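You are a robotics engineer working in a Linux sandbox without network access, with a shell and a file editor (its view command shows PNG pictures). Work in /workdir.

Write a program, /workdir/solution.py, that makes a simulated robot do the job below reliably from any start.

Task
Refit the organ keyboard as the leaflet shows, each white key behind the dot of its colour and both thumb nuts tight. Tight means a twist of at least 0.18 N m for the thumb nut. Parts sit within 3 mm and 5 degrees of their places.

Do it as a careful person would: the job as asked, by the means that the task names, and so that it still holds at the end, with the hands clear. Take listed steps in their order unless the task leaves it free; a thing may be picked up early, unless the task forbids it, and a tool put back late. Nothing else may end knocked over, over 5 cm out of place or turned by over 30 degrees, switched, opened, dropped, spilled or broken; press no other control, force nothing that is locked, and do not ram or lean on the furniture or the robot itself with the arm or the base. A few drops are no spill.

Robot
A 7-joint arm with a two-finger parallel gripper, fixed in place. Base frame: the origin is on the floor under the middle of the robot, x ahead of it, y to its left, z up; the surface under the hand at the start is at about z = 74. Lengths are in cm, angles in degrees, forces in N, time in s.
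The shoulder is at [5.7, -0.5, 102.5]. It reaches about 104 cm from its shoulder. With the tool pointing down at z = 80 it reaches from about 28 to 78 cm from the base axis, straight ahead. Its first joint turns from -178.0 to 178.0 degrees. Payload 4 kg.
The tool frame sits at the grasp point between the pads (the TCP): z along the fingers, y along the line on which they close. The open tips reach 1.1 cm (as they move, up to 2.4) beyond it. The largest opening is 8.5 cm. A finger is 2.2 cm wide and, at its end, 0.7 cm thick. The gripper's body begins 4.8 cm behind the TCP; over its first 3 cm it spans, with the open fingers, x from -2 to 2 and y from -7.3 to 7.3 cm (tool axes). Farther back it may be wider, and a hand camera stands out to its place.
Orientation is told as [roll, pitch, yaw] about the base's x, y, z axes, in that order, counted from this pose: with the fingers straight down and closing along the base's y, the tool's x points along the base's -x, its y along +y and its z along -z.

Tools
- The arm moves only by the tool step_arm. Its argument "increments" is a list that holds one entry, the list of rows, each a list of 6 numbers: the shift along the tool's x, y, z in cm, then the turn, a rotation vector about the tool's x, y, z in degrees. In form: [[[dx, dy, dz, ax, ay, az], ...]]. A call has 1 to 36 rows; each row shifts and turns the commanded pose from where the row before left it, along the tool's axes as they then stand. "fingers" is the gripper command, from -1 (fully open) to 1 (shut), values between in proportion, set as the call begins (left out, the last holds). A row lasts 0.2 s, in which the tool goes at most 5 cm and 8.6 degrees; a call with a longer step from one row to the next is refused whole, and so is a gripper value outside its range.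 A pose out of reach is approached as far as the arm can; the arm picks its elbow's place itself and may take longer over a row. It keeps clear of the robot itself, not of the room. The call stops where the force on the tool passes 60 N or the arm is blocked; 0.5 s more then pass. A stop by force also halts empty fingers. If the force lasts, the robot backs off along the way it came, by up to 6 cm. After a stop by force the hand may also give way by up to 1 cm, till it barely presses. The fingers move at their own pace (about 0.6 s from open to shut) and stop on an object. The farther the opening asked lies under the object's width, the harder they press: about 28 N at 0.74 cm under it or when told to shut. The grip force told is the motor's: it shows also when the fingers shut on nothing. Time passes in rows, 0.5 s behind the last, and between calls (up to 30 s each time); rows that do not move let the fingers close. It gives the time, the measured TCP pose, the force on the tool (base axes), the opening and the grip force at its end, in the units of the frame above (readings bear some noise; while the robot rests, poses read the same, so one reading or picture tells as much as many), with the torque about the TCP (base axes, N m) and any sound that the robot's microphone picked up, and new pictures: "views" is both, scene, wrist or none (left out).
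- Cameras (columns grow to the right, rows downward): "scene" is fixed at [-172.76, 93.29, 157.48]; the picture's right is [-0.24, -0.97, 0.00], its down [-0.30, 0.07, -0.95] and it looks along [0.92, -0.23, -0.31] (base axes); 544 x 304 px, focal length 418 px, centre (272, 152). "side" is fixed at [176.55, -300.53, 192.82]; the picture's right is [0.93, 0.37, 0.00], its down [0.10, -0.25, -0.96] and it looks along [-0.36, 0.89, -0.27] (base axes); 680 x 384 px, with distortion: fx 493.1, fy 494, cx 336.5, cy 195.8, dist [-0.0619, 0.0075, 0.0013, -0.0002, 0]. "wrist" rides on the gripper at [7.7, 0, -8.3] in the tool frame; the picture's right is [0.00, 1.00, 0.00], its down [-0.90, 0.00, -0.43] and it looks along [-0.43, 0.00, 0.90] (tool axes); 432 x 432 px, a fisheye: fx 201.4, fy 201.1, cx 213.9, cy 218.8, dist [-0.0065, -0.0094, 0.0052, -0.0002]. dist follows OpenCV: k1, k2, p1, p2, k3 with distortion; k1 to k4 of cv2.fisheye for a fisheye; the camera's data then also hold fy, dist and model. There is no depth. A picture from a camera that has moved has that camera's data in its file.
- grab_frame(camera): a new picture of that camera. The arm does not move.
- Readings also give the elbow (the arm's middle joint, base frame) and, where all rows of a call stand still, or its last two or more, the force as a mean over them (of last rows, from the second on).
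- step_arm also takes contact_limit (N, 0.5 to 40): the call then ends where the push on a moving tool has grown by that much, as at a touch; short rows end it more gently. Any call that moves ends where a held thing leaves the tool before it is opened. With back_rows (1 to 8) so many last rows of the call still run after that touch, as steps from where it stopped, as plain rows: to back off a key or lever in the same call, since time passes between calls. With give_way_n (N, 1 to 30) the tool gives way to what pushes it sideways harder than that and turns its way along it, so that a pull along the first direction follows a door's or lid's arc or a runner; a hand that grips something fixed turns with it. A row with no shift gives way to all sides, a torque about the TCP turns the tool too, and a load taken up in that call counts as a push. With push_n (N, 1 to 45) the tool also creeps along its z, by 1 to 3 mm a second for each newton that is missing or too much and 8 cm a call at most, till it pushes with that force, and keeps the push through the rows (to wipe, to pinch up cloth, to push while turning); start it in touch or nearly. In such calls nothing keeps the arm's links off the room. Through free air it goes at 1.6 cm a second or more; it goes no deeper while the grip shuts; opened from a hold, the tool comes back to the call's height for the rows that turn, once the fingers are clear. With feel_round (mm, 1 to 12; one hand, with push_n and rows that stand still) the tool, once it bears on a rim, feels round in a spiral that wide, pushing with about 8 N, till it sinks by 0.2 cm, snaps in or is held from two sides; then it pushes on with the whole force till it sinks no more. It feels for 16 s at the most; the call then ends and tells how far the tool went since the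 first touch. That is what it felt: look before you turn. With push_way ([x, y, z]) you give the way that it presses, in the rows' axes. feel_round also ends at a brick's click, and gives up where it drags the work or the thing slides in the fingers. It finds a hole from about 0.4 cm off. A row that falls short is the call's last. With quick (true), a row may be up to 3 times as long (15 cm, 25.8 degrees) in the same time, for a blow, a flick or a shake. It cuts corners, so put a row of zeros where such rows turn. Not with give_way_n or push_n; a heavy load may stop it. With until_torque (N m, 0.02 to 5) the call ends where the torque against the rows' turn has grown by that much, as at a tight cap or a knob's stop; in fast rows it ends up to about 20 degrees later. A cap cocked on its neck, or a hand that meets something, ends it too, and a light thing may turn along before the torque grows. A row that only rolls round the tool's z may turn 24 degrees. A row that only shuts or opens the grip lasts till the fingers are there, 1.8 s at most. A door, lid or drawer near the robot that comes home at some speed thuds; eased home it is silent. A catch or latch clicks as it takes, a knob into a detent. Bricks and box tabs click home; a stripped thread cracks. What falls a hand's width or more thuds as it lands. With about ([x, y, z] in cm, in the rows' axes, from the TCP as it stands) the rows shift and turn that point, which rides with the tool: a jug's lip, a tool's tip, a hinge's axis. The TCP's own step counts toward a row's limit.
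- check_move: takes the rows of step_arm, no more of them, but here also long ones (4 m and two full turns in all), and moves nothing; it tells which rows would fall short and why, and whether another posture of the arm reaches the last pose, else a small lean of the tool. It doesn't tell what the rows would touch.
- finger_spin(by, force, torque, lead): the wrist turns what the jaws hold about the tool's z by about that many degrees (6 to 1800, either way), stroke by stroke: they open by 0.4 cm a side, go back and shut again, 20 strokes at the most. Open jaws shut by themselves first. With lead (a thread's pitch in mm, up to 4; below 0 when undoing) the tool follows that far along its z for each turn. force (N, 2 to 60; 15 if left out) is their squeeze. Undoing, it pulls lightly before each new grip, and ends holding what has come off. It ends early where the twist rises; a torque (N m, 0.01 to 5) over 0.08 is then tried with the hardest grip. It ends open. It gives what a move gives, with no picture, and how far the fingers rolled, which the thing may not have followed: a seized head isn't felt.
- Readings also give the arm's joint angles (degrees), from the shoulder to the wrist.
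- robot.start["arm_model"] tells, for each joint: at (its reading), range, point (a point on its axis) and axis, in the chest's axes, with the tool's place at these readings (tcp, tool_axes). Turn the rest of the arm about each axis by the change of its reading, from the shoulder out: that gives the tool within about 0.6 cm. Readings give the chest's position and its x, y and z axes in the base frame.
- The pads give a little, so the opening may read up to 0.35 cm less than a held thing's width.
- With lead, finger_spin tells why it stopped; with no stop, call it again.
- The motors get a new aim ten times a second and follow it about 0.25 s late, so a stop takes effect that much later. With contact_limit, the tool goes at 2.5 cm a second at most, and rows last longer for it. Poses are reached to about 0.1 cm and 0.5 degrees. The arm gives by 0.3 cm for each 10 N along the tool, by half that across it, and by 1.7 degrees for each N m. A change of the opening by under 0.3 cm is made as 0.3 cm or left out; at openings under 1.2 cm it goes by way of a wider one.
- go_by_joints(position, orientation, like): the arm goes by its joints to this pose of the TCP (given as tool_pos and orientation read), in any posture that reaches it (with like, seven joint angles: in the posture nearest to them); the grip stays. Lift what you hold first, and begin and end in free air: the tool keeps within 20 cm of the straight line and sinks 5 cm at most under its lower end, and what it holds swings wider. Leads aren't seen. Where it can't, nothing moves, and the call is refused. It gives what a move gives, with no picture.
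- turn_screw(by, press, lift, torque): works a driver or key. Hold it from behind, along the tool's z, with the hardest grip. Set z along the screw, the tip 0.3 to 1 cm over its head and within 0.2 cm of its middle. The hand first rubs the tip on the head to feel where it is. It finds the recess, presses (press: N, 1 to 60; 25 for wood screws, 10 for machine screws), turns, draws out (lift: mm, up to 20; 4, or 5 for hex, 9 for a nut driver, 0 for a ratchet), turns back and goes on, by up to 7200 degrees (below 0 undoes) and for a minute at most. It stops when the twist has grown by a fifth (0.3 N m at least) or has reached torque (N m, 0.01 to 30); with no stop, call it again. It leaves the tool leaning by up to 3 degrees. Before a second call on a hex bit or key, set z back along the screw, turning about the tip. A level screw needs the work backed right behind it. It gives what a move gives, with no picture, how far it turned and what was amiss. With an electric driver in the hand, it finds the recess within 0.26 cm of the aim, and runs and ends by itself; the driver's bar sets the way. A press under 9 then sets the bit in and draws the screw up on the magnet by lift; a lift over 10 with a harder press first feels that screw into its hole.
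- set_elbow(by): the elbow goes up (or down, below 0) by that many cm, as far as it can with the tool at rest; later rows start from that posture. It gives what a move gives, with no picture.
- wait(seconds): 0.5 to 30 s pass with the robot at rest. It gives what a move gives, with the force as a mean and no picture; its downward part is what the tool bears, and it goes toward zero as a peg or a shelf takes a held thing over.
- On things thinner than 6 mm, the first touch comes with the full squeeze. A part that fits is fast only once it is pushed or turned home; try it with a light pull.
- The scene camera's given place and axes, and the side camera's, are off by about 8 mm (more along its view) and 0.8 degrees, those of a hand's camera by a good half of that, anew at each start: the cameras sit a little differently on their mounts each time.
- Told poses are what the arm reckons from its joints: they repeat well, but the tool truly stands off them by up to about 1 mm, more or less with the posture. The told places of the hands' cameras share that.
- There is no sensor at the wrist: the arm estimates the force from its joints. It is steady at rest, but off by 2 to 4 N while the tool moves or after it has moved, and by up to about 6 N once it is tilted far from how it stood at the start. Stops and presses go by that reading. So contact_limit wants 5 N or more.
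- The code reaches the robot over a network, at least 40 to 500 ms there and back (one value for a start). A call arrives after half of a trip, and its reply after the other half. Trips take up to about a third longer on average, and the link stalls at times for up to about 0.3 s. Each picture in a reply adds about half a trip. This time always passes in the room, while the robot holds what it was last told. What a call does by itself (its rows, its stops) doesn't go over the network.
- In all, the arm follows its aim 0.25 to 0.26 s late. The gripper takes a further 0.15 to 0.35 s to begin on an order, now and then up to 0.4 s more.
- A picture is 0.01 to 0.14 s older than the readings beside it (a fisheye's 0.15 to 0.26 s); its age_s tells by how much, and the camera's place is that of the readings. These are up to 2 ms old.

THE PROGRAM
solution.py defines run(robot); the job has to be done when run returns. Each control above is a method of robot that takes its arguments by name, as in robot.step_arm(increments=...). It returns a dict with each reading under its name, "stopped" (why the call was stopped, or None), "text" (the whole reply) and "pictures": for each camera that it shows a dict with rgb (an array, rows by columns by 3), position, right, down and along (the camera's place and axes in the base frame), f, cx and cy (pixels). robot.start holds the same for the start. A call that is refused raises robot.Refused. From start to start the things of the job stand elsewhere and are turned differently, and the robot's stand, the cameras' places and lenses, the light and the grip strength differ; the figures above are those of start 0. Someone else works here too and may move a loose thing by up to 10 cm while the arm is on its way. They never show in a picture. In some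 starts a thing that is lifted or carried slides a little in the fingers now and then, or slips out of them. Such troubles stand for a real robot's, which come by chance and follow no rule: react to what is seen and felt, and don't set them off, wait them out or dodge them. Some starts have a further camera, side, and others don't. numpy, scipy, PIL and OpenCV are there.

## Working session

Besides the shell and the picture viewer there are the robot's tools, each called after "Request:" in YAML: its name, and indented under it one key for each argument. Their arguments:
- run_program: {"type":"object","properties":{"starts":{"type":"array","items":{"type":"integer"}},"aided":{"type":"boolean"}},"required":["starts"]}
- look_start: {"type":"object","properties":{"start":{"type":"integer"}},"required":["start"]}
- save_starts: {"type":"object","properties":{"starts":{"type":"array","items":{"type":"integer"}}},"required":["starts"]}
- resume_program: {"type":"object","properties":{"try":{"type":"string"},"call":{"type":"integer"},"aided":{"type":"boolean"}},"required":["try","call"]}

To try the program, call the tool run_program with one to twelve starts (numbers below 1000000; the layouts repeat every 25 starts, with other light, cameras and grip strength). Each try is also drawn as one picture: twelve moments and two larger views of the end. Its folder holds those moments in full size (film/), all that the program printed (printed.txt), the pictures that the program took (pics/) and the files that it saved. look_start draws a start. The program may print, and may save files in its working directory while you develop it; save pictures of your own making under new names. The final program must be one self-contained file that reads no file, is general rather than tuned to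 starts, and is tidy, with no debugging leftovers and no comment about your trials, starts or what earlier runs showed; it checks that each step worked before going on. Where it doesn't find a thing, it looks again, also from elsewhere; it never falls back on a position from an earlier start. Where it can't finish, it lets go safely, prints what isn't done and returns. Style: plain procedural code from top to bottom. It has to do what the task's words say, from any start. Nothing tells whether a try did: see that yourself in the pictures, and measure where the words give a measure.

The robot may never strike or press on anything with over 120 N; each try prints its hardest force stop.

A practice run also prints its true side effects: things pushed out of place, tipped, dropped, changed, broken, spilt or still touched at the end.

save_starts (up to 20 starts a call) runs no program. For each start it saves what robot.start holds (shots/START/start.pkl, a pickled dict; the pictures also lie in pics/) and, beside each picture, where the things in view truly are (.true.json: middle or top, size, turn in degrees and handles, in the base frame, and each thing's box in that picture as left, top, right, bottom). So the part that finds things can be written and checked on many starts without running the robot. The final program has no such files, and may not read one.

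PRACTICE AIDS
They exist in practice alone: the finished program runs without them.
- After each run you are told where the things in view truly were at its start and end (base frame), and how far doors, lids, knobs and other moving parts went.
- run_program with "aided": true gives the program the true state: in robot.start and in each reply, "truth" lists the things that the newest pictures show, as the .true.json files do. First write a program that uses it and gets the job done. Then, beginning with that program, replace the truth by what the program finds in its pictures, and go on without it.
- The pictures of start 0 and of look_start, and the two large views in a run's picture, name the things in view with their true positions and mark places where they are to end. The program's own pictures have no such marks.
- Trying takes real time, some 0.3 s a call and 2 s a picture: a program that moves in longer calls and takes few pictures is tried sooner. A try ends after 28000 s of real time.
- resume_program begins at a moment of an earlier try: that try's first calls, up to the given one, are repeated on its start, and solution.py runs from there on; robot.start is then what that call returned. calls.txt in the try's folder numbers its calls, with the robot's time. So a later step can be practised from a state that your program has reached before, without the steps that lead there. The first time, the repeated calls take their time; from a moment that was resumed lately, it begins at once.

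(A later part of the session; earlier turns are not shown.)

```bash
cd /workdir && ls && wc -l src/*.py && ls dev
```

```text
dev
dump.py
pics
runs
shots
solution.py
src
src_v1
start0
  270 src/a_shapes.py
  130 src/b_vision.py
  178 src/c_detect.py
  169 src/d_motion.py
  154 src/e_survey.py
   94 src/f_stray.py
  257 src/g_handle.py
  147 src/h_fit.py
   49 src/i_run.py
 1448 total
ba.py
ba2.py
bedfit.py
build.sh
cal1.py
cal2.py
cal3.py
ed.py
geo.py
hook.py
hy.py
keyview.py
keyview2.py
lg.py
maps.py
mont.py
ov.py
t1.py
t2.py
t3.py
t4.py
t5.py
x1.py
x10.py
x11.py
x12.py
x2.py
x3.py
x4.py
x5.py
x6.py
x7.py
x8.py
x9.py
xbase.py
```

```bash
cd /workdir && cat src/a_shapes.py src/b_vision.py
```

```text
"""Refit the organ keyboard: white keys from left to right, black keys, rail, thumb nuts.

Every pose is found by fitting a part's drawn edges to the hand camera's picture.
Lengths are in cm. Poses are 4 x 4 matrices. A part's own frame lies in the middle
of its underside, with y along it (towards a key's tail) and z up.
"""
import cv2
import numpy as np
from scipy import fft
from scipy.optimize import least_squares
from scipy.spatial.transform import Rotation

# ---------------------------------------------------------------- dimensions

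TABLE_Z = 74.0                           # nominal; measured again by touch
TIP = 2.4                                # fingertips beyond the TCP, jaws nearly shut
ARM_AXIS = np.array([6.0, 0.0])          # the first joint's axis
TOOL_DOWN = np.diag([-1.0, 1.0, -1.0, 1.0])

PITCH = 2.35                             # from one white key to the next
SLOTS = ([-9.4 + 1.41 * (i + 0.5) for i in range(5)]
         + [-2.35 + 9.4 / 7 * (i + 0.5) for i in range(7)] + [3.5 * PITCH])   # x of the rear pins
WHITE_SLOTS = [0, 2, 4, 5, 7, 9, 11, 12]
BLACK_SLOTS = [1, 3, 6, 8, 10]
SHANKS = [1.31] * 3 + [1.243] * 4 + [2.25]
COLOURS = ["red", "orange", "yellow", "green", "teal", "blue", "purple", "pink"]
DOT_RGB = np.array([[235, 45, 40], [255, 135, 45], [255, 230, 60], [75, 150, 60],
                    [65, 190, 170], [70, 85, 180], [150, 80, 160], [255, 155, 175]], float)
PIN_Y = 6.12                             # the row of rear pins and studs
STUD_X = 11.15
DOT_Y, DOT_Z = -9.3, 1.49
BASE_Z, FELT_Z, CHEEK_Z, STUD_Z = 1.45, 2.44, 3.74, 6.0
KEY_HEIGHT, BLACK_HEIGHT, RAIL_HEIGHT, NUT_HEIGHT = 1.2, 2.2, 1.0, 1.5
WHITE_HOLE_Y, BLACK_HOLE_Y = 5.35, 3.0

# ---------------------------------------------------------------- poses


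def frame(x=0.0, y=0.0, z=0.0, yaw=0.0):
    pose = np.eye(4)
    pose[:3, :3] = Rotation.from_euler("z", yaw, degrees=True).as_matrix()
    pose[:3, 3] = x, y, z
    return pose


def twist(six):
    """The pose made of a shift (cm) and a rotation vector (degrees)."""
    pose = np.eye(4)
    pose[:3, :3] = Rotation.from_rotvec(np.asarray(six[3:6], float), degrees=True).as_matrix()
    pose[:3, 3] = six[:3]
    return pose


def untwist(pose):
    return np.r_[pose[:3, 3], Rotation.from_matrix(pose[:3, :3]).as_rotvec(degrees=True)]


def inverse(pose):
    back = np.eye(4)
    back[:3, :3] = pose[:3, :3].T
    back[:3, 3] = -pose[:3, :3].T @ pose[:3, 3]
    return back


def apply(pose, points):
    return np.asarray(points, float) @ pose[:3, :3].T + pose[:3, 3]


def unit(v):
    return v / (np.linalg.norm(v, axis=-1, keepdims=True) + 1e-12)


def wrap(angle):
    return (angle + 180.0) % 360.0 - 180.0


def yaw_of(pose):
    return np.degrees(np.arctan2(-pose[0, 1], pose[1, 1]))


def tilt_of(pose):
    return np.degrees(np.arccos(np.clip(pose[2, 2], -1, 1)))


def raised(pose, dz):
    return frame(z=dz) @ pose


# ---------------------------------------------------------------- shapes
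# A shape is a list of convex solids, which hide what lies behind them, and a
# table of edge points: place, direction, outward normal, the normals of the two
# faces that meet there, the colour step from outside to inside, a weight, and
# whether the edge shows only against the background.

LIGHTER, DARKER, ANY_STEP = (1, 1, 1), (-1, -1, -1), (0, 0, 0)
TO_FELT, TO_WOOD, TO_METAL, TO_BRASS = (1, -1.8, 0), (1, -0.8, 0), (0.5, 0, 1), (1, -0.3, -1)
WOOD_RGB = np.array([150, 85, 50])


def rectangle(x0, x1, y0, y1, z):
    return np.array([[x0, y0, z], [x1, y0, z], [x1, y1, z], [x0, y1, z]], float)


def circle(x, y, z, radius, n=16):
    angle = (np.arange(n) + 0.5) * 2 * np.pi / n
    return np.stack([x + radius * np.cos(angle), y + radius * np.sin(angle), np.full(n, z)], 1)


def solid(bottom, top):
    """A convex solid between two counter-clockwise polygons; its planes are sides, bottom, top."""
    normals = unit(np.cross(np.roll(bottom, -1, 0) - bottom, top - bottom))
    normals = np.vstack([normals, [0, 0, -1], [0, 0, 1]])
    offsets = (normals * np.vstack([bottom, bottom[0], top[0]])).sum(1)
    return {"bottom": bottom, "top": top, "normals": normals, "offsets": offsets}


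def box(x0, x1, y0, y1, z0, z1):
    x0, x1 = sorted((x0, x1))
    y0, y1 = sorted((y0, y1))
    return solid(rectangle(x0, x1, y0, y1, z0), rectangle(x0, x1, y0, y1, z1))


def edge(a, b, outward, face_a, face_b, step, weight, gap=0.45, skyline=False):
    length = np.linalg.norm(b - a)
    inset = min(0.15, length / 3)
    n = max(1, int(length / gap))
    along = inset + (np.arange(n) + 0.5) / n * (length - 2 * inset)
    rest = np.r_[unit(b - a), outward, face_a, face_b, step, weight, skyline]
    return np.hstack([a + along[:, None] * unit(b - a), np.tile(rest, (n, 1))])


def marks(polygon, step, weight=1.0, sides=None, gap=0.45):
    """The rim of a level patch, which shows whenever the patch is seen from above."""
    rows = []
    for i in range(len(polygon)) if sides is None else sides:
        a, b = polygon[i], polygon[(i + 1) % len(polygon)]
        rows.append(edge(a, b, unit(np.cross(b - a, [0, 0, 1])), [0, 0, 1], [0, 0, 0], step, weight, gap))
    return np.vstack(rows)


def disc(x, y, z, radius, step, weight=1.0, n=16):
    return marks(circle(x, y, z, radius / np.cos(np.pi / n), n), step, weight, gap=9)


def outline(solids, step, weight=1.0, skyline=True, gap=0.45):
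    """The edges of solids, which show where they bound them in the picture."""
    rows = []
    for s in solids:
        n, faces = len(s["top"]), s["normals"]
        for i in range(n):
            j = (i + 1) % n
            for a, b, other in ((s["bottom"][i], s["bottom"][j], faces[n]), (s["top"][i], s["top"][j], faces[n + 1]),
                                (s["bottom"][j], s["top"][j], faces[j])):
                rows.append(edge(a, b, unit(faces[i] + other), faces[i], other, step, weight, gap, skyline))
    return np.vstack(rows)


def shape(solids, *edges):
    return {"solids": solids, "edges": np.vstack(edges) if edges else np.zeros((0, 20))}


def shank_x(i):
    """How far white key i's shank lies to the right of its head."""
    return SLOTS[WHITE_SLOTS[i]] - (i - 3.5) * PITCH


def white_shape(i):
    x, head = shank_x(i), PITCH / 2 - 0.05
    left, right = x - SHANKS[i] / 2, x + SHANKS[i] / 2
    corners = [(-head, -8.95), (head, -8.95), (head, -4.45), (right, -4.45), (right, 8.95),
               (left, 8.95), (left, -4.45), (-head, -4.45)]
    top = np.array([[cx, cy, KEY_HEIGHT] for cx, cy in corners])
    sides = [k for k in range(8) if np.linalg.norm(top[k] - top[(k + 1) % 8]) > 0.25]
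    solids = [box(-head, head, -8.95, -4.45, 0, KEY_HEIGHT), box(left, right, -4.45, 8.95, 0, KEY_HEIGHT),
              box(x - 0.4, x + 0.4, 7.65, 8.95, KEY_HEIGHT, 2.5)]
    hole = rectangle(x - 0.23, x + 0.23, WHITE_HOLE_Y - 0.23, WHITE_HOLE_Y + 0.23, KEY_HEIGHT)
    return shape(solids, marks(top, LIGHTER, sides=sides), marks(solids[2]["top"], LIGHTER, gap=0.3),
                 marks(hole, DARKER, 1.5, gap=0.2), disc(0, -7.54, KEY_HEIGHT + 0.03, 0.79, DOT_RGB[i] - 255, 1.3, 24))


def black_shapes():
    """A black key, and the same with only the edges of its tail, which alone stand out in its dark slot."""
    solids = [box(-0.55, 0.55, -6.55, 6.6, 0, KEY_HEIGHT),
              solid(rectangle(-0.55, 0.55, -6.55, 0.55, KEY_HEIGHT), rectangle(-0.47, 0.47, -6.1, 0.55, 2.15)),
              box(-0.38, 0.38, 5.37, 6.6, KEY_HEIGHT, 2.39)]
    hole = rectangle(-0.23, 0.23, BLACK_HOLE_Y - 0.22, BLACK_HOLE_Y + 0.21, KEY_HEIGHT)
    knob_face = [edge(*solids[2][rim][:2], [0, -1, 0], [0, -1, 0], [0, 0, 0], step, 1.0, 0.07)
                 for rim, step in (("bottom", DARKER), ("top", LIGHTER))]
    ends = outline(solids, DARKER, gap=0.07)
    close = np.vstack([marks(hole, DARKER, sides=(0, 2), gap=0.07), *knob_face, outline(solids[2:], DARKER, gap=0.2),
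                       ends[abs(ends[:, 3]) > 0.9]])
    whole, tail = np.vstack([close, outline(solids[:2], DARKER, gap=0.3)]), close[close[:, 1] > 2]
    return [shape(solids, edges[(edges[:, 14] > -0.9) | (edges[:, 2] < 1)]) for edges in (whole, tail)]


def rail_shape():
    bar = box(-0.8, 0.8, -12.4, 12.4, 0, RAIL_HEIGHT)
    holes = [disc(0, y, RAIL_HEIGHT, 0.355, DARKER, 1.5, 12) for y in (-STUD_X, STUD_X)]
    return shape([bar], marks(bar["top"], ANY_STEP), *holes)


def nut_shape(upright):
    head_z, collar_z = (0.5, 0.0) if upright else (0.0, 1.0)
    head = solid(circle(0, 0, head_z, 1.3), circle(0, 0, head_z + 1, 1.3))
    collar = solid(circle(0, 0, collar_z, 0.65), circle(0, 0, collar_z + 0.5, 0.65))
    return shape([head, collar], disc(0, 0, head_z + 1, 1.3, TO_BRASS, 1.0, 32), disc(0, 0, NUT_HEIGHT, 0.315, DARKER, 1.5, 16))


def corners_of(form):
    return np.vstack([s[rim] for s in form["solids"] for rim in ("bottom", "top")])


def rolled(form, angle, step):
    """A shape as it lies when rolled over about its length, known by its outline and whatever marks show."""
    pose = twist([0, 0, 0, 0, angle, 0])
    corners = apply(pose, corners_of(form))
    pose[:3, 3] = -(corners[:, 0].min() + corners[:, 0].max()) / 2, 0, -corners[:, 2].min()
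    edges = np.vstack([outline(form["solids"], step, gap=0.3), form["edges"][form["edges"][:, 18] > 1]])
    edges[:, :3] = apply(pose, edges[:, :3])
    edges[:, 3:15] = (edges[:, 3:15].reshape(-1, 3) @ pose[:3, :3].T).reshape(-1, 12)
    solids = [{"bottom": apply(pose, s["bottom"]), "top": apply(pose, s["top"]), "normals": s["normals"] @ pose[:3, :3].T,
               "offsets": s["offsets"] + s["normals"] @ pose[:3, :3].T @ pose[:3, 3]} for s in form["solids"]]
    return shape(solids, edges)


def bed_shape():
    base = box(-12.56, 12.56, -10.37, 10.27, 0, 1.37)
    cheeks = [box(s * 9.65, s * 12.56, -8.16, 10.27, 1.37, 3.67) for s in (-1, 1)]
    felts = [box(-9.65, 9.65, y - 0.9, y + 0.9, 2.3, FELT_Z) for y in (-5.98, -1.78, PIN_Y)]
    studs = [solid(circle(s * STUD_X, PIN_Y, 3.67, 0.27), circle(s * STUD_X, PIN_Y, 5.85, 0.27)) for s in (-1, 1)]
    dots = [disc((i - 3.5) * PITCH, DOT_Y, DOT_Z, 0.6, DOT_RGB[i] - WOOD_RGB, 1.5) for i in range(8)]
    along_felts = outline(felts, TO_FELT, 0.6, False, 0.6)
    return shape([base] + cheeks + felts + studs, outline([base] + cheeks, TO_WOOD, 0.7),
                 along_felts[abs(along_felts[:, 3]) > 0.9], outline(studs, TO_METAL, 0.5, False), *dots)


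def hand_shape(opening):
    """What the gripper hides, in the tool frame, with a margin."""
    tip = TIP + 0.25 - 1.2 * (opening / 8.5) ** 3
    solids = [box(-1.2, 1.2, -7.5, 7.5, -12, -5.0)]
    for s in (-1, 1):
        solids.append(box(-1.3, 1.3, s * (opening / 2 - 0.12), s * (opening / 2 + 1.6), tip - 5, tip))
        solids.append(box(-2.0, 2.0, s * (opening / 3 + 0.2), s * (opening / 2 + 4.2), -7, tip - 3.8))
    return shape(solids)


def kind(label):
    """The name of a part from its label, which also tells how it lies."""
    return label.split()[0]


WHITES = [white_shape(i) for i in range(8)]
BLACK, BLACK_TAIL = black_shapes()
RAIL, NUT, BED = rail_shape(), nut_shape(True), bed_shape()
PINS = shape([box(x - 0.25, x + 0.25, y - 0.25, y + 0.25, FELT_Z, top) for x, y, top in
              [(x, PIN_Y, 3.45) for x in SLOTS] + [(SLOTS[slot], -1.8, 3.0) for slot in BLACK_SLOTS]
              + [((i - 3.5) * PITCH, -6.0, 3.0) for i in range(8)]])

ROLLS = {"facing left": -90, "facing right": 90, "overturned": 180}
FORMS = dict(zip(COLOURS, WHITES), black=BLACK, rail=RAIL, nut=NUT, bed=BED)
FORMS.update({f"{name} {way}": rolled(FORMS[name], angle, DARKER if name == "black" else LIGHTER)
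              for name in COLOURS + ["black"] for way, angle in ROLLS.items()})
FORMS.update({"rail facing left": rolled(RAIL, -90, ANY_STEP), "nut facing left": rolled(NUT, -90, TO_BRASS),
              "nut overturned": nut_shape(False)})
HALF_SIZES = {label: abs(corners_of(form)[:, :2]).max(0) for label, form in FORMS.items()}

WHITE_SEATS = [frame((i - 3.5) * PITCH, PIN_Y - WHITE_HOLE_Y, FELT_Z) for i in range(8)]
BLACK_SEATS = [frame(SLOTS[slot], PIN_Y - BLACK_HOLE_Y, FELT_Z) for slot in BLACK_SLOTS]
RAIL_SEAT = frame(0, PIN_Y, CHEEK_Z, 90)
NUT_SEATS = [frame(side * STUD_X, PIN_Y, CHEEK_Z + RAIL_HEIGHT) for side in (-1, 1)]
# ---------------------------------------------------------------- the hand camera
# A view holds a picture, the camera's pose and what the gripper hides in it.

MOUNT = twist([7.705, 0, -8.288, 0, -25.58, 0]) @ frame(yaw=90)     # the camera's told place on the tool


def make_view(picture, opening, correction):
    told = np.eye(4)
    axes = np.array([picture["right"], picture["down"], picture["along"]], float).T
    told[:3, :3] = Rotation.from_matrix(axes).as_matrix()
    told[:3, 3] = picture["position"]
    return {"rgb": picture["rgb"].astype(np.float32), "told": told, "camera": told @ correction,
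            "tool": told @ inverse(MOUNT), "hand": hand_shape(opening), "dist": np.array(picture["dist"], float),
            "focal": np.array([picture["f"], picture["fy"]]), "centre": np.array([picture["cx"], picture["cy"]])}


def lens(view, points):
    """Pixels of points given in the camera's frame."""
    radius = np.hypot(points[..., 0], points[..., 1]) + 1e-12
    angle = np.arctan2(radius, points[..., 2])
    bent = angle * np.polyval(np.r_[view["dist"][::-1], 1.0], angle ** 2)
    return points[..., :2] * (bent / radius)[..., None] * view["focal"] + view["centre"]


def project(view, points):
    return lens(view, apply(inverse(view["camera"]), points))


def in_picture(view, pixels, margin=6):
    height, width = view["rgb"].shape[:2]
    return ((np.linalg.norm(pixels - view["centre"], axis=-1) < 0.51 * width - margin)
            & (pixels.min(-1) > margin) & (pixels[..., 0] < width - margin) & (pixels[..., 1] < height - margin))


def colours_at(view, pixels):
    pixels = np.asarray(pixels, np.float32)
    flat = pixels.reshape(-1, pixels.shape[-2], 2)
    found = cv2.remap(view["rgb"], flat, None, cv2.INTER_LINEAR, borderMode=cv2.BORDER_REPLICATE)
    return found.reshape(pixels.shape[:-1] + (3,))


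def blocked(form, pose, eye, points, reach=1.0):
    """Which sight lines from the eye pass through a shape, up to `reach` times the way to the points."""
    back = inverse(pose)
    eye = apply(back, eye)
    rays = apply(back, points) - eye
    hit = np.zeros(rays.shape[:-1], bool)
    for s in form["solids"]:
        rate = rays @ s["normals"].T
        with np.errstate(divide="ignore", invalid="ignore"):
            crossing = (s["offsets"] - s["normals"] @ eye) / rate
        enter = np.where(rate < 0, crossing, 0).max(-1)
        leave = np.where(rate >= 0, crossing, reach).min(-1)
        hit |= enter < np.minimum(leave, reach)
    return hit


def visible_edges(view, form, pose, others=()):
    """The shape's edge points that the view can show, and their outward directions across the sight line."""
    edges, eye = form["edges"], view["camera"][:3, 3]
    sight = apply(inverse(pose), eye) - edges[:, :3]
    facing_a, facing_b = (sight * edges[:, 9:12]).sum(1) > 0, (sight * edges[:, 12:15]).sum(1) > 0
    edges, sight = edges[facing_a != facing_b], sight[facing_a != facing_b]
    across = unit(np.cross(edges[:, 3:6], sight))
    across *= np.sign((across * edges[:, 6:9]).sum(1))[:, None]
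    pixel = np.linalg.norm(sight, axis=1, keepdims=True) / view["focal"][0]
    points, outside = apply(pose, edges[:, :3]), apply(pose, edges[:, :3] + 2 * pixel * across)
    inside = apply(pose, edges[:, :3] - 2 * pixel * across)
    shown = in_picture(view, project(view, points)) & ~blocked(form, pose, eye, points, 0.993)
    shown &= ~((edges[:, 19] > 0) & blocked(form, pose, eye, outside, 9.0))
    shown &= ~blocked(view["hand"], view["tool"], eye, points, 0.99)
    for other, place in others:
        shown &= ~blocked(other, place, eye, outside, 0.99) & ~blocked(other, place, eye, inside, 0.99)
    return edges[shown], across[shown]


def find_edges(view, pose, edges, across, radius):
    """Search the picture across each edge point, within `radius` pixels, for a colour step of the right sign."""
    pixels = project(view, apply(pose, edges[:, :3]))
    along = unit(project(view, apply(pose, edges[:, :3] + 0.01 * edges[:, 3:6])) - pixels)
    normal = along[:, ::-1] * [-1, 1]
    normal *= np.sign((normal * (project(view, apply(pose, edges[:, :3] + 0.01 * across)) - pixels)).sum(1))[:, None]
    offsets = np.arange(-round(3 * radius) - 8, round(3 * radius) + 9) / 3.0
    line = pixels[:, None] + offsets[None, :, None] * normal[:, None]
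    profile = sum(colours_at(view, line + shift * along[:, None]) for shift in (-0.7, 0, 0.7)) / 3
    steps, offsets = profile[:, :-4] - profile[:, 4:], offsets[2:-2]
    size = np.clip((steps * unit(edges[:, None, 15:18])).sum(2), 0, None)
    size = np.where(edges[:, 15:18].any(1)[:, None], size, np.linalg.norm(steps, axis=2))
    peak = (size >= np.roll(size, 1, 1)) & (size >= np.roll(size, -1, 1)) & (abs(offsets) <= radius)
    rank = peak * np.sqrt(size) * np.exp(-0.5 * (offsets / radius) ** 2)
    best = rank.argmax(1)
    strength = size[np.arange(len(best)), best] * rank.any(1)
    mass = np.clip(size - 0.55 * strength[:, None], 0, None) * (abs(offsets - offsets[best][:, None]) < 1.8)
    found = (mass * offsets).sum(1) / (mass.sum(1) + 1e-9)
    weight = edges[:, 18] * np.clip((strength - 6) / 10, 0, 1)
    return pixels + found[:, None] * normal, normal, weight


def fit(views, form, start, spread, others=(), radii=(4, 3, 2, 1.5, 1.5)):
    """The pose near `start` at which the shape's edges lie on those in the pictures.

    `spread` tells how far it may differ from `start`: three shifts and three turns in the
    shape's own axes. Returns the pose and the share of its visible edges that were found.
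    """
    spread, change, share = np.asarray(spread, float), np.zeros(6), 0.0
    for radius in radii:
        pose, sights, weight = start @ twist(change), [], np.zeros(0)
        for view in views:
            edges, across = visible_edges(view, form, pose, others)
            if len(edges):
                target, normal, strength = find_edges(view, pose, edges, across, radius)
                sights.append((view, inverse(view["camera"]) @ start, edges[:, :3], target, normal))
                weight = np.r_[weight, strength]
        if len(weight) < 12:
            return start, 0.0

        def misses(six):
            moved = twist(six)
            return np.concatenate([((lens(view, apply(to_camera @ moved, points)) - target) * normal).sum(1)
                                   for view, to_camera, points, target, normal in sights])

        miss = misses(change)
        slopes = np.stack([(misses(change + 1e-3 * e) - miss) / 1e-3 for e in np.eye(6)], 1)
        for scale in (0.6 * radius, 0.4 * radius, 0.3 * radius, 0.3 * radius):
            trust = (weight / 0.5) ** 2 / (1 + (miss / scale) ** 2)
            change -= np.linalg.solve(slopes.T @ (trust[:, None] * slopes) + np.diag(spread ** -2),
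                                      slopes.T @ (trust * miss) + change / spread ** 2)
            miss = misses(change)
        share = float(np.mean((weight > 0.2) / (1 + (miss / 0.8) ** 4)))
    return start @ twist(change), share
```

```bash
cd /workdir && cat src/c_detect.py src/d_motion.py
```

```text
# ---------------------------------------------------------------- finding things on the table

CELL = 0.25                                       # of the table maps
ON_TABLE = (1.0, 1.0, 0.1, 0.3, 0.3, 6.0)         # how well a thing's pose is known before it is fitted


def grid(centre, half, z):
    x, y = np.meshgrid(*[np.arange(-round(half / CELL), round(half / CELL) + 1) * CELL] * 2)
    return np.stack([centre[0] + x, centre[1] + y, np.full_like(x, z)], -1)


def covered(things, view, places):
    """Where, on a grid, shapes lie on the sight line."""
    hit = np.zeros(places[::2, ::2].shape[:2], bool)
    for form, pose in things:
        hit |= blocked(form, pose, view["camera"][:3, 3], places[::2, ::2], 9.0)
    return hit.repeat(2, 0).repeat(2, 1)[:len(places), :len(places)]


def colour_maps(view, places):
    """The picture as a map seen from above: where it shows table, white, black, brass and other things."""
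    pixels = project(view, places)
    seen = in_picture(view, pixels, 3) & ~covered([(view["hand"], view["tool"])], view, places)
    rgb = cv2.GaussianBlur(colours_at(view, pixels), (0, 0), 0.5) + 4
    red, green, blue = np.moveaxis(rgb, -1, 0)
    greenish = seen & (green > 1.03 * red) & (green > 1.1 * blue) & (green > 70)
    maps = {"places": places[..., :2], "seen": seen, "table": greenish}
    if greenish.sum() * CELL ** 2 < 100:
        return maps
    table_red, table_green, table_blue = np.median(rgb[greenish], 0)
    tint = np.log(red / green) - np.log(table_red / table_green)
    maps["table"] = table = seen & (tint < 0.45 * np.log(table_green / table_red)) & (green > 0.42 * table_green)
    around = cv2.blur(np.float32(blue * table), (41, 41)) + 0.01 * table_blue
    around /= cv2.blur(np.float32(table), (41, 41)) + 0.01
    maps["white"] = seen & ~table & (blue > 0.95 * around) & (red < 1.6 * blue)
    maps["black"] = (seen & ~table & (red < 1.5 * green)) * np.clip(1.4 - rgb.max(-1) / table_green, 0.3, 1)
    maps["brass"] = seen & (red > 1.05 * green) & (red < 1.9 * green) & (green > 1.6 * blue) & (red > 0.5 * table_green)
    maps["other"] = seen & ~table
    return maps


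def table_map(view, table_z):
    eye = view["camera"][:3, 3]
    return colour_maps(view, grid(eye, min(1.3 * (eye[2] - table_z), 42), table_z + KEY_HEIGHT))


def patches(maps, name, width, length, margin, most):
    """Places and turns at which a patch of this colour and size lies surrounded by table, each with a score."""
    if name not in maps or not maps[name].any():
        return []
    n = len(maps[name])
    size = cv2.getOptimalDFTSize(n + int((length / 2 + 2 * margin) / CELL))
    x, y = np.meshgrid(*[np.float32(np.fft.fftfreq(size) * size * CELL)] * 2)
    own, table, seen = (fft.rfft2(np.float32(maps[k]), (size, size)) for k in (name, "table", "seen"))
    best, turn = np.zeros((n, n)), np.zeros((n, n))

    def part_of(spectrum, region):
        kernel = fft.rfft2(np.float32(region / region.sum()))
        part, whole = (fft.irfft2(s * kernel, (size, size))[:n, :n] for s in (spectrum, seen))
        return part / np.maximum(whole, 0.8)

    for yaw in [0] if width == length else range(0, 180, 4):
        c, s = np.float32([np.cos(np.radians(yaw)), np.sin(np.radians(yaw))])
        beyond = np.maximum(abs(c * x + s * y) - width / 2, abs(c * y - s * x) - length / 2)
        score = part_of(own, beyond <= 0) * part_of(table, (beyond > margin) & (beyond <= 2 * margin))
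        turn[score > best] = yaw
        best = np.maximum(best, score)
    found = []
    while len(found) < most and best.max() > 0.4:
        peak = np.unravel_index(best.argmax(), best.shape)
        c, s = np.cos(np.radians(turn[peak])), np.sin(np.radians(turn[peak]))
        x, y = np.moveaxis(maps["places"] - maps["places"][peak], -1, 0)
        found.append((*maps["places"][peak], turn[peak], best[peak]))
        best[(abs(c * x + s * y) < width / 2 + 1.2) & (abs(c * y - s * x) < 0.6 * length + 1)] = 0
    return found


def hue_misses(colours, white):
    """How unlike each of the eight dot colours a colour is."""
    own = np.log((np.asarray(colours) + 25) / (np.asarray(white) + 25))
    known = np.log((DOT_RGB + 25) / 280)
    own, known = own - own.mean(-1, keepdims=True), known - known.mean(-1, keepdims=True)
    size = np.log((np.linalg.norm(own, axis=-1, keepdims=True) + 0.05) / (np.linalg.norm(known, axis=-1) + 0.05))
    return np.linalg.norm(unit(own)[..., None, :] - unit(known), axis=-1) + 0.25 * abs(size)


def dot_misses(view, pose):
    """The same for the dot on a white key; a dot that glare has bleached can only be the pink one."""
    ring = project(view, apply(pose, circle(0, -7.55, KEY_HEIGHT, 0.6)))
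    if not in_picture(view, ring, 3).all():
        return np.full(8, 9.0)
    dot = np.median(colours_at(view, ring), 0)
    white = np.median(colours_at(view, project(view, apply(pose, circle(0, -5.6, KEY_HEIGHT, 0.4)))), 0)
    if np.ptp(dot / white) < 0.12:
        return np.r_[np.full(7, 9.0), 0.5]
    return hue_misses(dot, white)


def dots_match(view, pose):
    """The number of the bed's dots that show their colour where this pose puts them."""
    pixels = project(view, apply(pose, [[(i - 3.5) * PITCH, DOT_Y, DOT_Z] for i in range(8)]))
    misses = hue_misses(colours_at(view, pixels), [255, 245, 230])
    return int((in_picture(view, pixels) & (np.diag(misses) < 0.45))[2:].sum())


def settle(view, form, start, others=()):
    """Fit a thing that lies on the table, from a rough pose."""
    pose, _ = fit([view], form, start, ON_TABLE, others, (7, 5, 3))
    return fit([view], form, frame(*pose[:2, 3], start[2, 3], yaw_of(pose)), ON_TABLE, others, (3, 2, 1.5))


def white_at(view, starts):
    """Which white key lies at about one of these poses: its name, its pose and a merit."""
    best = (None, None, -9.0)
    for start in starts:
        pose, _ = fit([view], WHITES[1], start, ON_TABLE, (), (7, 5, 3))
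        misses = np.min([dot_misses(view, pose @ frame(x)) for x in (-0.45, 0, 0.45)], 0)
        for i in np.argsort(misses)[:4]:
            if misses[i] < 1.0:
                place, share = settle(view, WHITES[i], start @ frame(-shank_x(i)))
                miss = dot_misses(view, place)[i]
                if miss < 0.8 and share > 0.65 and share - 0.3 * miss > best[2]:
                    best = COLOURS[i], place, share - 0.3 * miss
    return best


def black_at(view, starts):
    """The black key at about one of these poses; its merit tells how sure its direction is."""
    nudges = [frame(x, y) for x in (-0.3, 0.3) for y in (-0.5, 0.5)]
    fits = [max((settle(view, BLACK, start @ nudge) for nudge in nudges), key=lambda f: f[1]) for start in starts]
    (_, lesser), (pose, share) = sorted(fits, key=lambda f: f[1])
    return "black" if share > 0.72 else None, pose, share + 3 * min(share - lesser, 0.15) - 0.45


def things_in(view, table_z, wanted):
    """The things that lie upright on the table in a view, as (name, pose, merit)."""
    maps, found = table_map(view, table_z), []

    def both_ways(x, y, yaw, _):
        return [frame(x, y, table_z, yaw + turn) for turn in (0, 180)]

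    if "bed" in wanted:
        for patch in patches(maps, "other", 25.2, 20.7, 1.5, 2):
            for start in both_ways(*patch):
                pose, share = settle(view, BED, settle(view, BED, start)[0])
                if dots_match(view, pose) >= 4 and share > 0.45:
                    found.append(("bed", pose, share))
    if wanted & set(COLOURS):
        for patch in patches(maps, "white", 1.2, 17.9, 0.8, 12):
            found.append(white_at(view, both_ways(*patch)))
    if "rail" in wanted:
        for patch in patches(maps, "other", 1.4, 24.8, 0.7, 6):
            pose, share = settle(view, RAIL, both_ways(*patch)[0])
            if share > 0.75 and rail_holes(view, pose):
                found.append(("rail", pose, share))
    if "black" in wanted:
        for patch in patches(maps, "black", 1.1, 13.2, 1.2, 7):
            found.append(black_at(view, both_ways(*patch)))
    if "nut" in wanted:
        for patch in patches(maps, "brass", 2.0, 2.0, 1.0, 4):
            pose, share = settle(view, NUT, both_ways(*patch)[0])
            if share > 0.55:
                found.append(("nut", pose, share))
    eye = view["camera"][:3, 3]
    return [(name, pose, share - 0.006 * np.linalg.norm(pose[:3, 3] - eye)) for name, pose, share in found if name in wanted]


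def rail_holes(view, pose):
    """Whether the rail's holes, as far as they are in view, are darker than the bar beside them."""
    results = []
    for side in (-1, 1):
        points = apply(pose, [[0, side * STUD_X, RAIL_HEIGHT], [0, side * (STUD_X - 1.2), RAIL_HEIGHT]])
        pixels = project(view, points)
        if in_picture(view, pixels).all() and not blocked(view["hand"], view["tool"], view["camera"][:3, 3], points).any():
            hole, bar = colours_at(view, pixels).sum(1)
            results.append(hole < 0.85 * bar)
    return len(results) == 2 and all(results)

# ---------------------------------------------------------------- moving the arm

STILL = [0.0] * 6
CLEARANCE = 10.5                         # the empty hand's TCP over the table on the way
OVER_TABLE, OVER_BED, OVER_STUDS = 3.5, 6.0, 7.2    # the same for the underside of a carried part
arm = {}                                 # the robot and what its last reply told
room = {}                                # what has been found out about the table


class Trouble(Exception):
    """A step of the job that could not be done."""


def note(reply):
    """Keep what a reply tells about the arm; poses are brought in line with the camera's told place."""
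    reading = TOOL_DOWN.copy()
    reading[:3, :3] = Rotation.from_euler("xyz", reply["orientation"], degrees=True).as_matrix() @ reading[:3, :3]
    reading[:3, 3] = reply["tool_pos"]
    arm.update(opening=reply["grip_width"], joints=reply["joint angles"], force=np.array(reply["ft_force"]))
    if "wrist" in (reply.get("pictures") or {}):
        arm["view"] = make_view(reply["pictures"]["wrist"], arm["opening"], arm["correction"])
        arm["bias"] = inverse(reading) @ arm["view"]["tool"]
    arm["pose"] = reading @ arm["bias"]
    return reply


def step(rows, **options):
    rows = [[float(v) for v in row] for row in rows]
    return note(arm["robot"].step_arm(increments=[rows], **options))


def look():
    """A picture taken at rest."""
    step([STILL] * 2, views="wrist")
    return arm["view"]


def set_fingers(opening):
    step([STILL] * 4, fingers=float(np.clip(1 - 2 * opening / 8.5, -1, 1)))


def eased(steps):
    """Fractions of the way for a move of this many full-speed rows, begun and ended gently."""
    n = int(np.ceil(steps)) + 3
    speed = np.minimum(np.minimum(np.arange(1, n + 1), np.arange(n, 0, -1)), 4)
    return np.cumsum(speed) / speed.sum()


def follow(poses, **options):
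    """Take the tool through these poses; tells whether it arrived."""
    for first in range(0, len(poses), 36):
        part = poses[first:first + 36]
        reply = step([untwist(inverse(a) @ b) for a, b in zip([arm["pose"]] + part, part)], **options)
        miss = untwist(inverse(arm["pose"]) @ part[-1])
        if reply["stopped"] or np.linalg.norm(miss[:3]) > 0.8 or np.linalg.norm(miss[3:]) > 3:
            return False
    return True


def move(goal, pace=2.5, **options):
    """Go straight to a pose nearby, by `pace` cm a row."""
    start = arm["pose"]
    way = untwist(inverse(start) @ goal)
    steps = max(np.linalg.norm(way[:3]) / pace, np.linalg.norm(way[3:]) / 6)
    return follow([start @ twist(share * way) for share in eased(steps)], **options)


def polar(pose):
    """A tool pose as bearing, distance from the arm's axis, height, wrist roll and two leans."""
    x, y = pose[:2, 3] - ARM_AXIS
    bearing = np.degrees(np.arctan2(y, x))
    local = frame(yaw=-bearing) @ pose @ TOOL_DOWN
    lean = np.degrees(np.arccos(np.clip(local[2, 2], -1, 1))) * unit(np.cross([0, 0, 1], local[:3, 2]))
    roll = yaw_of(twist([0, 0, 0, *-lean]) @ local) - 180
    return np.array([bearing, np.hypot(x, y), pose[2, 3], wrap(roll), lean[0], lean[1]])


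def from_polar(bearing, distance, height, roll, lean_x=0.0, lean_y=0.0):
    return (frame(*ARM_AXIS, 0, bearing) @ twist([distance, 0, height, lean_x, lean_y, 0])
            @ frame(yaw=roll + 180) @ TOOL_DOWN)


def swing(here, there, level=None):
    """Go from one polar pose to another in a straight line, which bends only to keep off the arm's foot.

    `level`, if given, sets the height of each pose on the way.
    """
    shares = np.linspace(0, 1, 41)[:, None]
    ends = [from_polar(*p)[:2, 3] - ARM_AXIS for p in (here, there)]
    x, y = (ends[0] + shares * (ends[1] - ends[0])).T
    path = here + shares * (there - here)
    path[:, 0] = np.degrees(np.arctan2(y, x))
    path[:, 1] = np.maximum(np.hypot(x, y), min(here[1], there[1], 34))
    if level:
        path = np.array([level(p) for p in path])
    poses = [from_polar(*p) for p in path]
    ways = np.array([untwist(inverse(a) @ b) for a, b in zip(poses, poses[1:])])
    pace = 4.0 if arm["held"] is None else 3.0
    rows = np.r_[0, np.cumsum(np.maximum(np.linalg.norm(ways[:, :3], axis=1) / pace, np.linalg.norm(ways[:, 3:], axis=1) / 7.5))]
    if rows[-1] < 0.1:
        return True
    return follow([from_polar(*[np.interp(share * rows[-1], rows, column) for column in path.T]) for share in eased(rows[-1])])


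def in_lane(point, beyond=0.0):
    """A polar pose drawn in, where it lies farther out, to the line along the table through the bed."""
    place = from_polar(*point)[:2, 3]
    outward, depth = room["lane"]
    place -= outward * max(place @ outward - depth - beyond, 0)
    return np.r_[polar(frame(*place))[:2], point[2:4], 0, 0]


def gap_to(thing, points):
    """How far points lie, seen from above, outside a thing's outline."""
    label, pose = thing[:2]
    return np.linalg.norm(np.clip(abs(apply(inverse(pose), points)[..., :2]) - HALF_SIZES[label], 0, None), axis=-1)


def spine(label):
    """Points along the middle of a part's underside."""
    return np.linspace(-1, 1, 9)[:, None] * [0, HALF_SIZES[label][1], 0]


def carry_height(tool):
    """The height of the TCP at which the held part passes low over the things beneath it."""
    part = tool @ arm["held"]
    things = [("bed", room["bed"], OVER_BED)] + [("nut", room["bed"] @ seat, OVER_STUDS) for seat in NUT_SEATS]
    needed = [thing[2] - 0.7 * max(gap_to(thing, apply(part, spine(arm["part"]))).min() - 1.5, 0) for thing in things]
    return room["table_z"] + max(OVER_TABLE, *needed) + tool[2, 3] - apply(part, corners_of(FORMS[arm["part"]]))[:, 2].min()


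def travel(goal, clearance=CLEARANCE):
    """Rise, go over to the goal and sink to it; tells whether the tool came close.

    Long ways and turns are made in the lane, clear of the leaflet behind the bed.
    A held part is carried low and is turned away from the bed.
    """
    here, there = polar(arm["pose"]), polar(goal)
    here[3] = arm["joints"][6] + wrap(here[3] - arm["joints"][6])
    short_way = here[3] + wrap(there[3] - here[3])
    if abs(short_way) < (195 if there[1] < 60 else 176) or abs(short_way - here[3]) < 8:
        there[3] = short_way
    height = max(room["table_z"] + clearance, here[2], there[2])

    def level(point):
        return np.r_[point[:2], height if arm["held"] is None else carry_height(from_polar(*point)), point[3:]]

    legs, turning = [here, there], abs(there[3] - here[3]) > 25
    if turning or abs(there[0] - here[0]) > 10:
        legs[1:1] = [in_lane(p) for p in legs]
    if turning and arm["held"] is not None:
        far, near = sorted(legs[1:3], key=lambda p: -gap_to(("bed", room["bed"]), from_polar(*p)[:3, 3]))
        legs.insert(2, np.r_[far[:3], np.clip(near[3], -165, 165), 0, 0])
    if swing(here, level(here)) and all(swing(a, b, level) for a, b in zip(legs, legs[1:])):
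        swing(level(there), there)
    miss = untwist(inverse(arm["pose"]) @ goal)
    return np.linalg.norm(miss[:3]) < 8 and np.linalg.norm(miss[3:]) < 15


def straighten_arm():
    """Bring the elbow back up where turns of the wrist have swung it aside."""
    if abs(arm["joints"][2]) > 35:
        note(arm["robot"].set_elbow(by=15.0))


def begin(robot):
    arm.update(robot=robot, correction=np.eye(4), bias=np.eye(4), held=None)
    room.update(table_z=TABLE_Z, lane=(np.zeros(2), 0.0), bed=None, bed_seen=True, loose=[], astray={}, fitted=[])
    note(robot.start)
```

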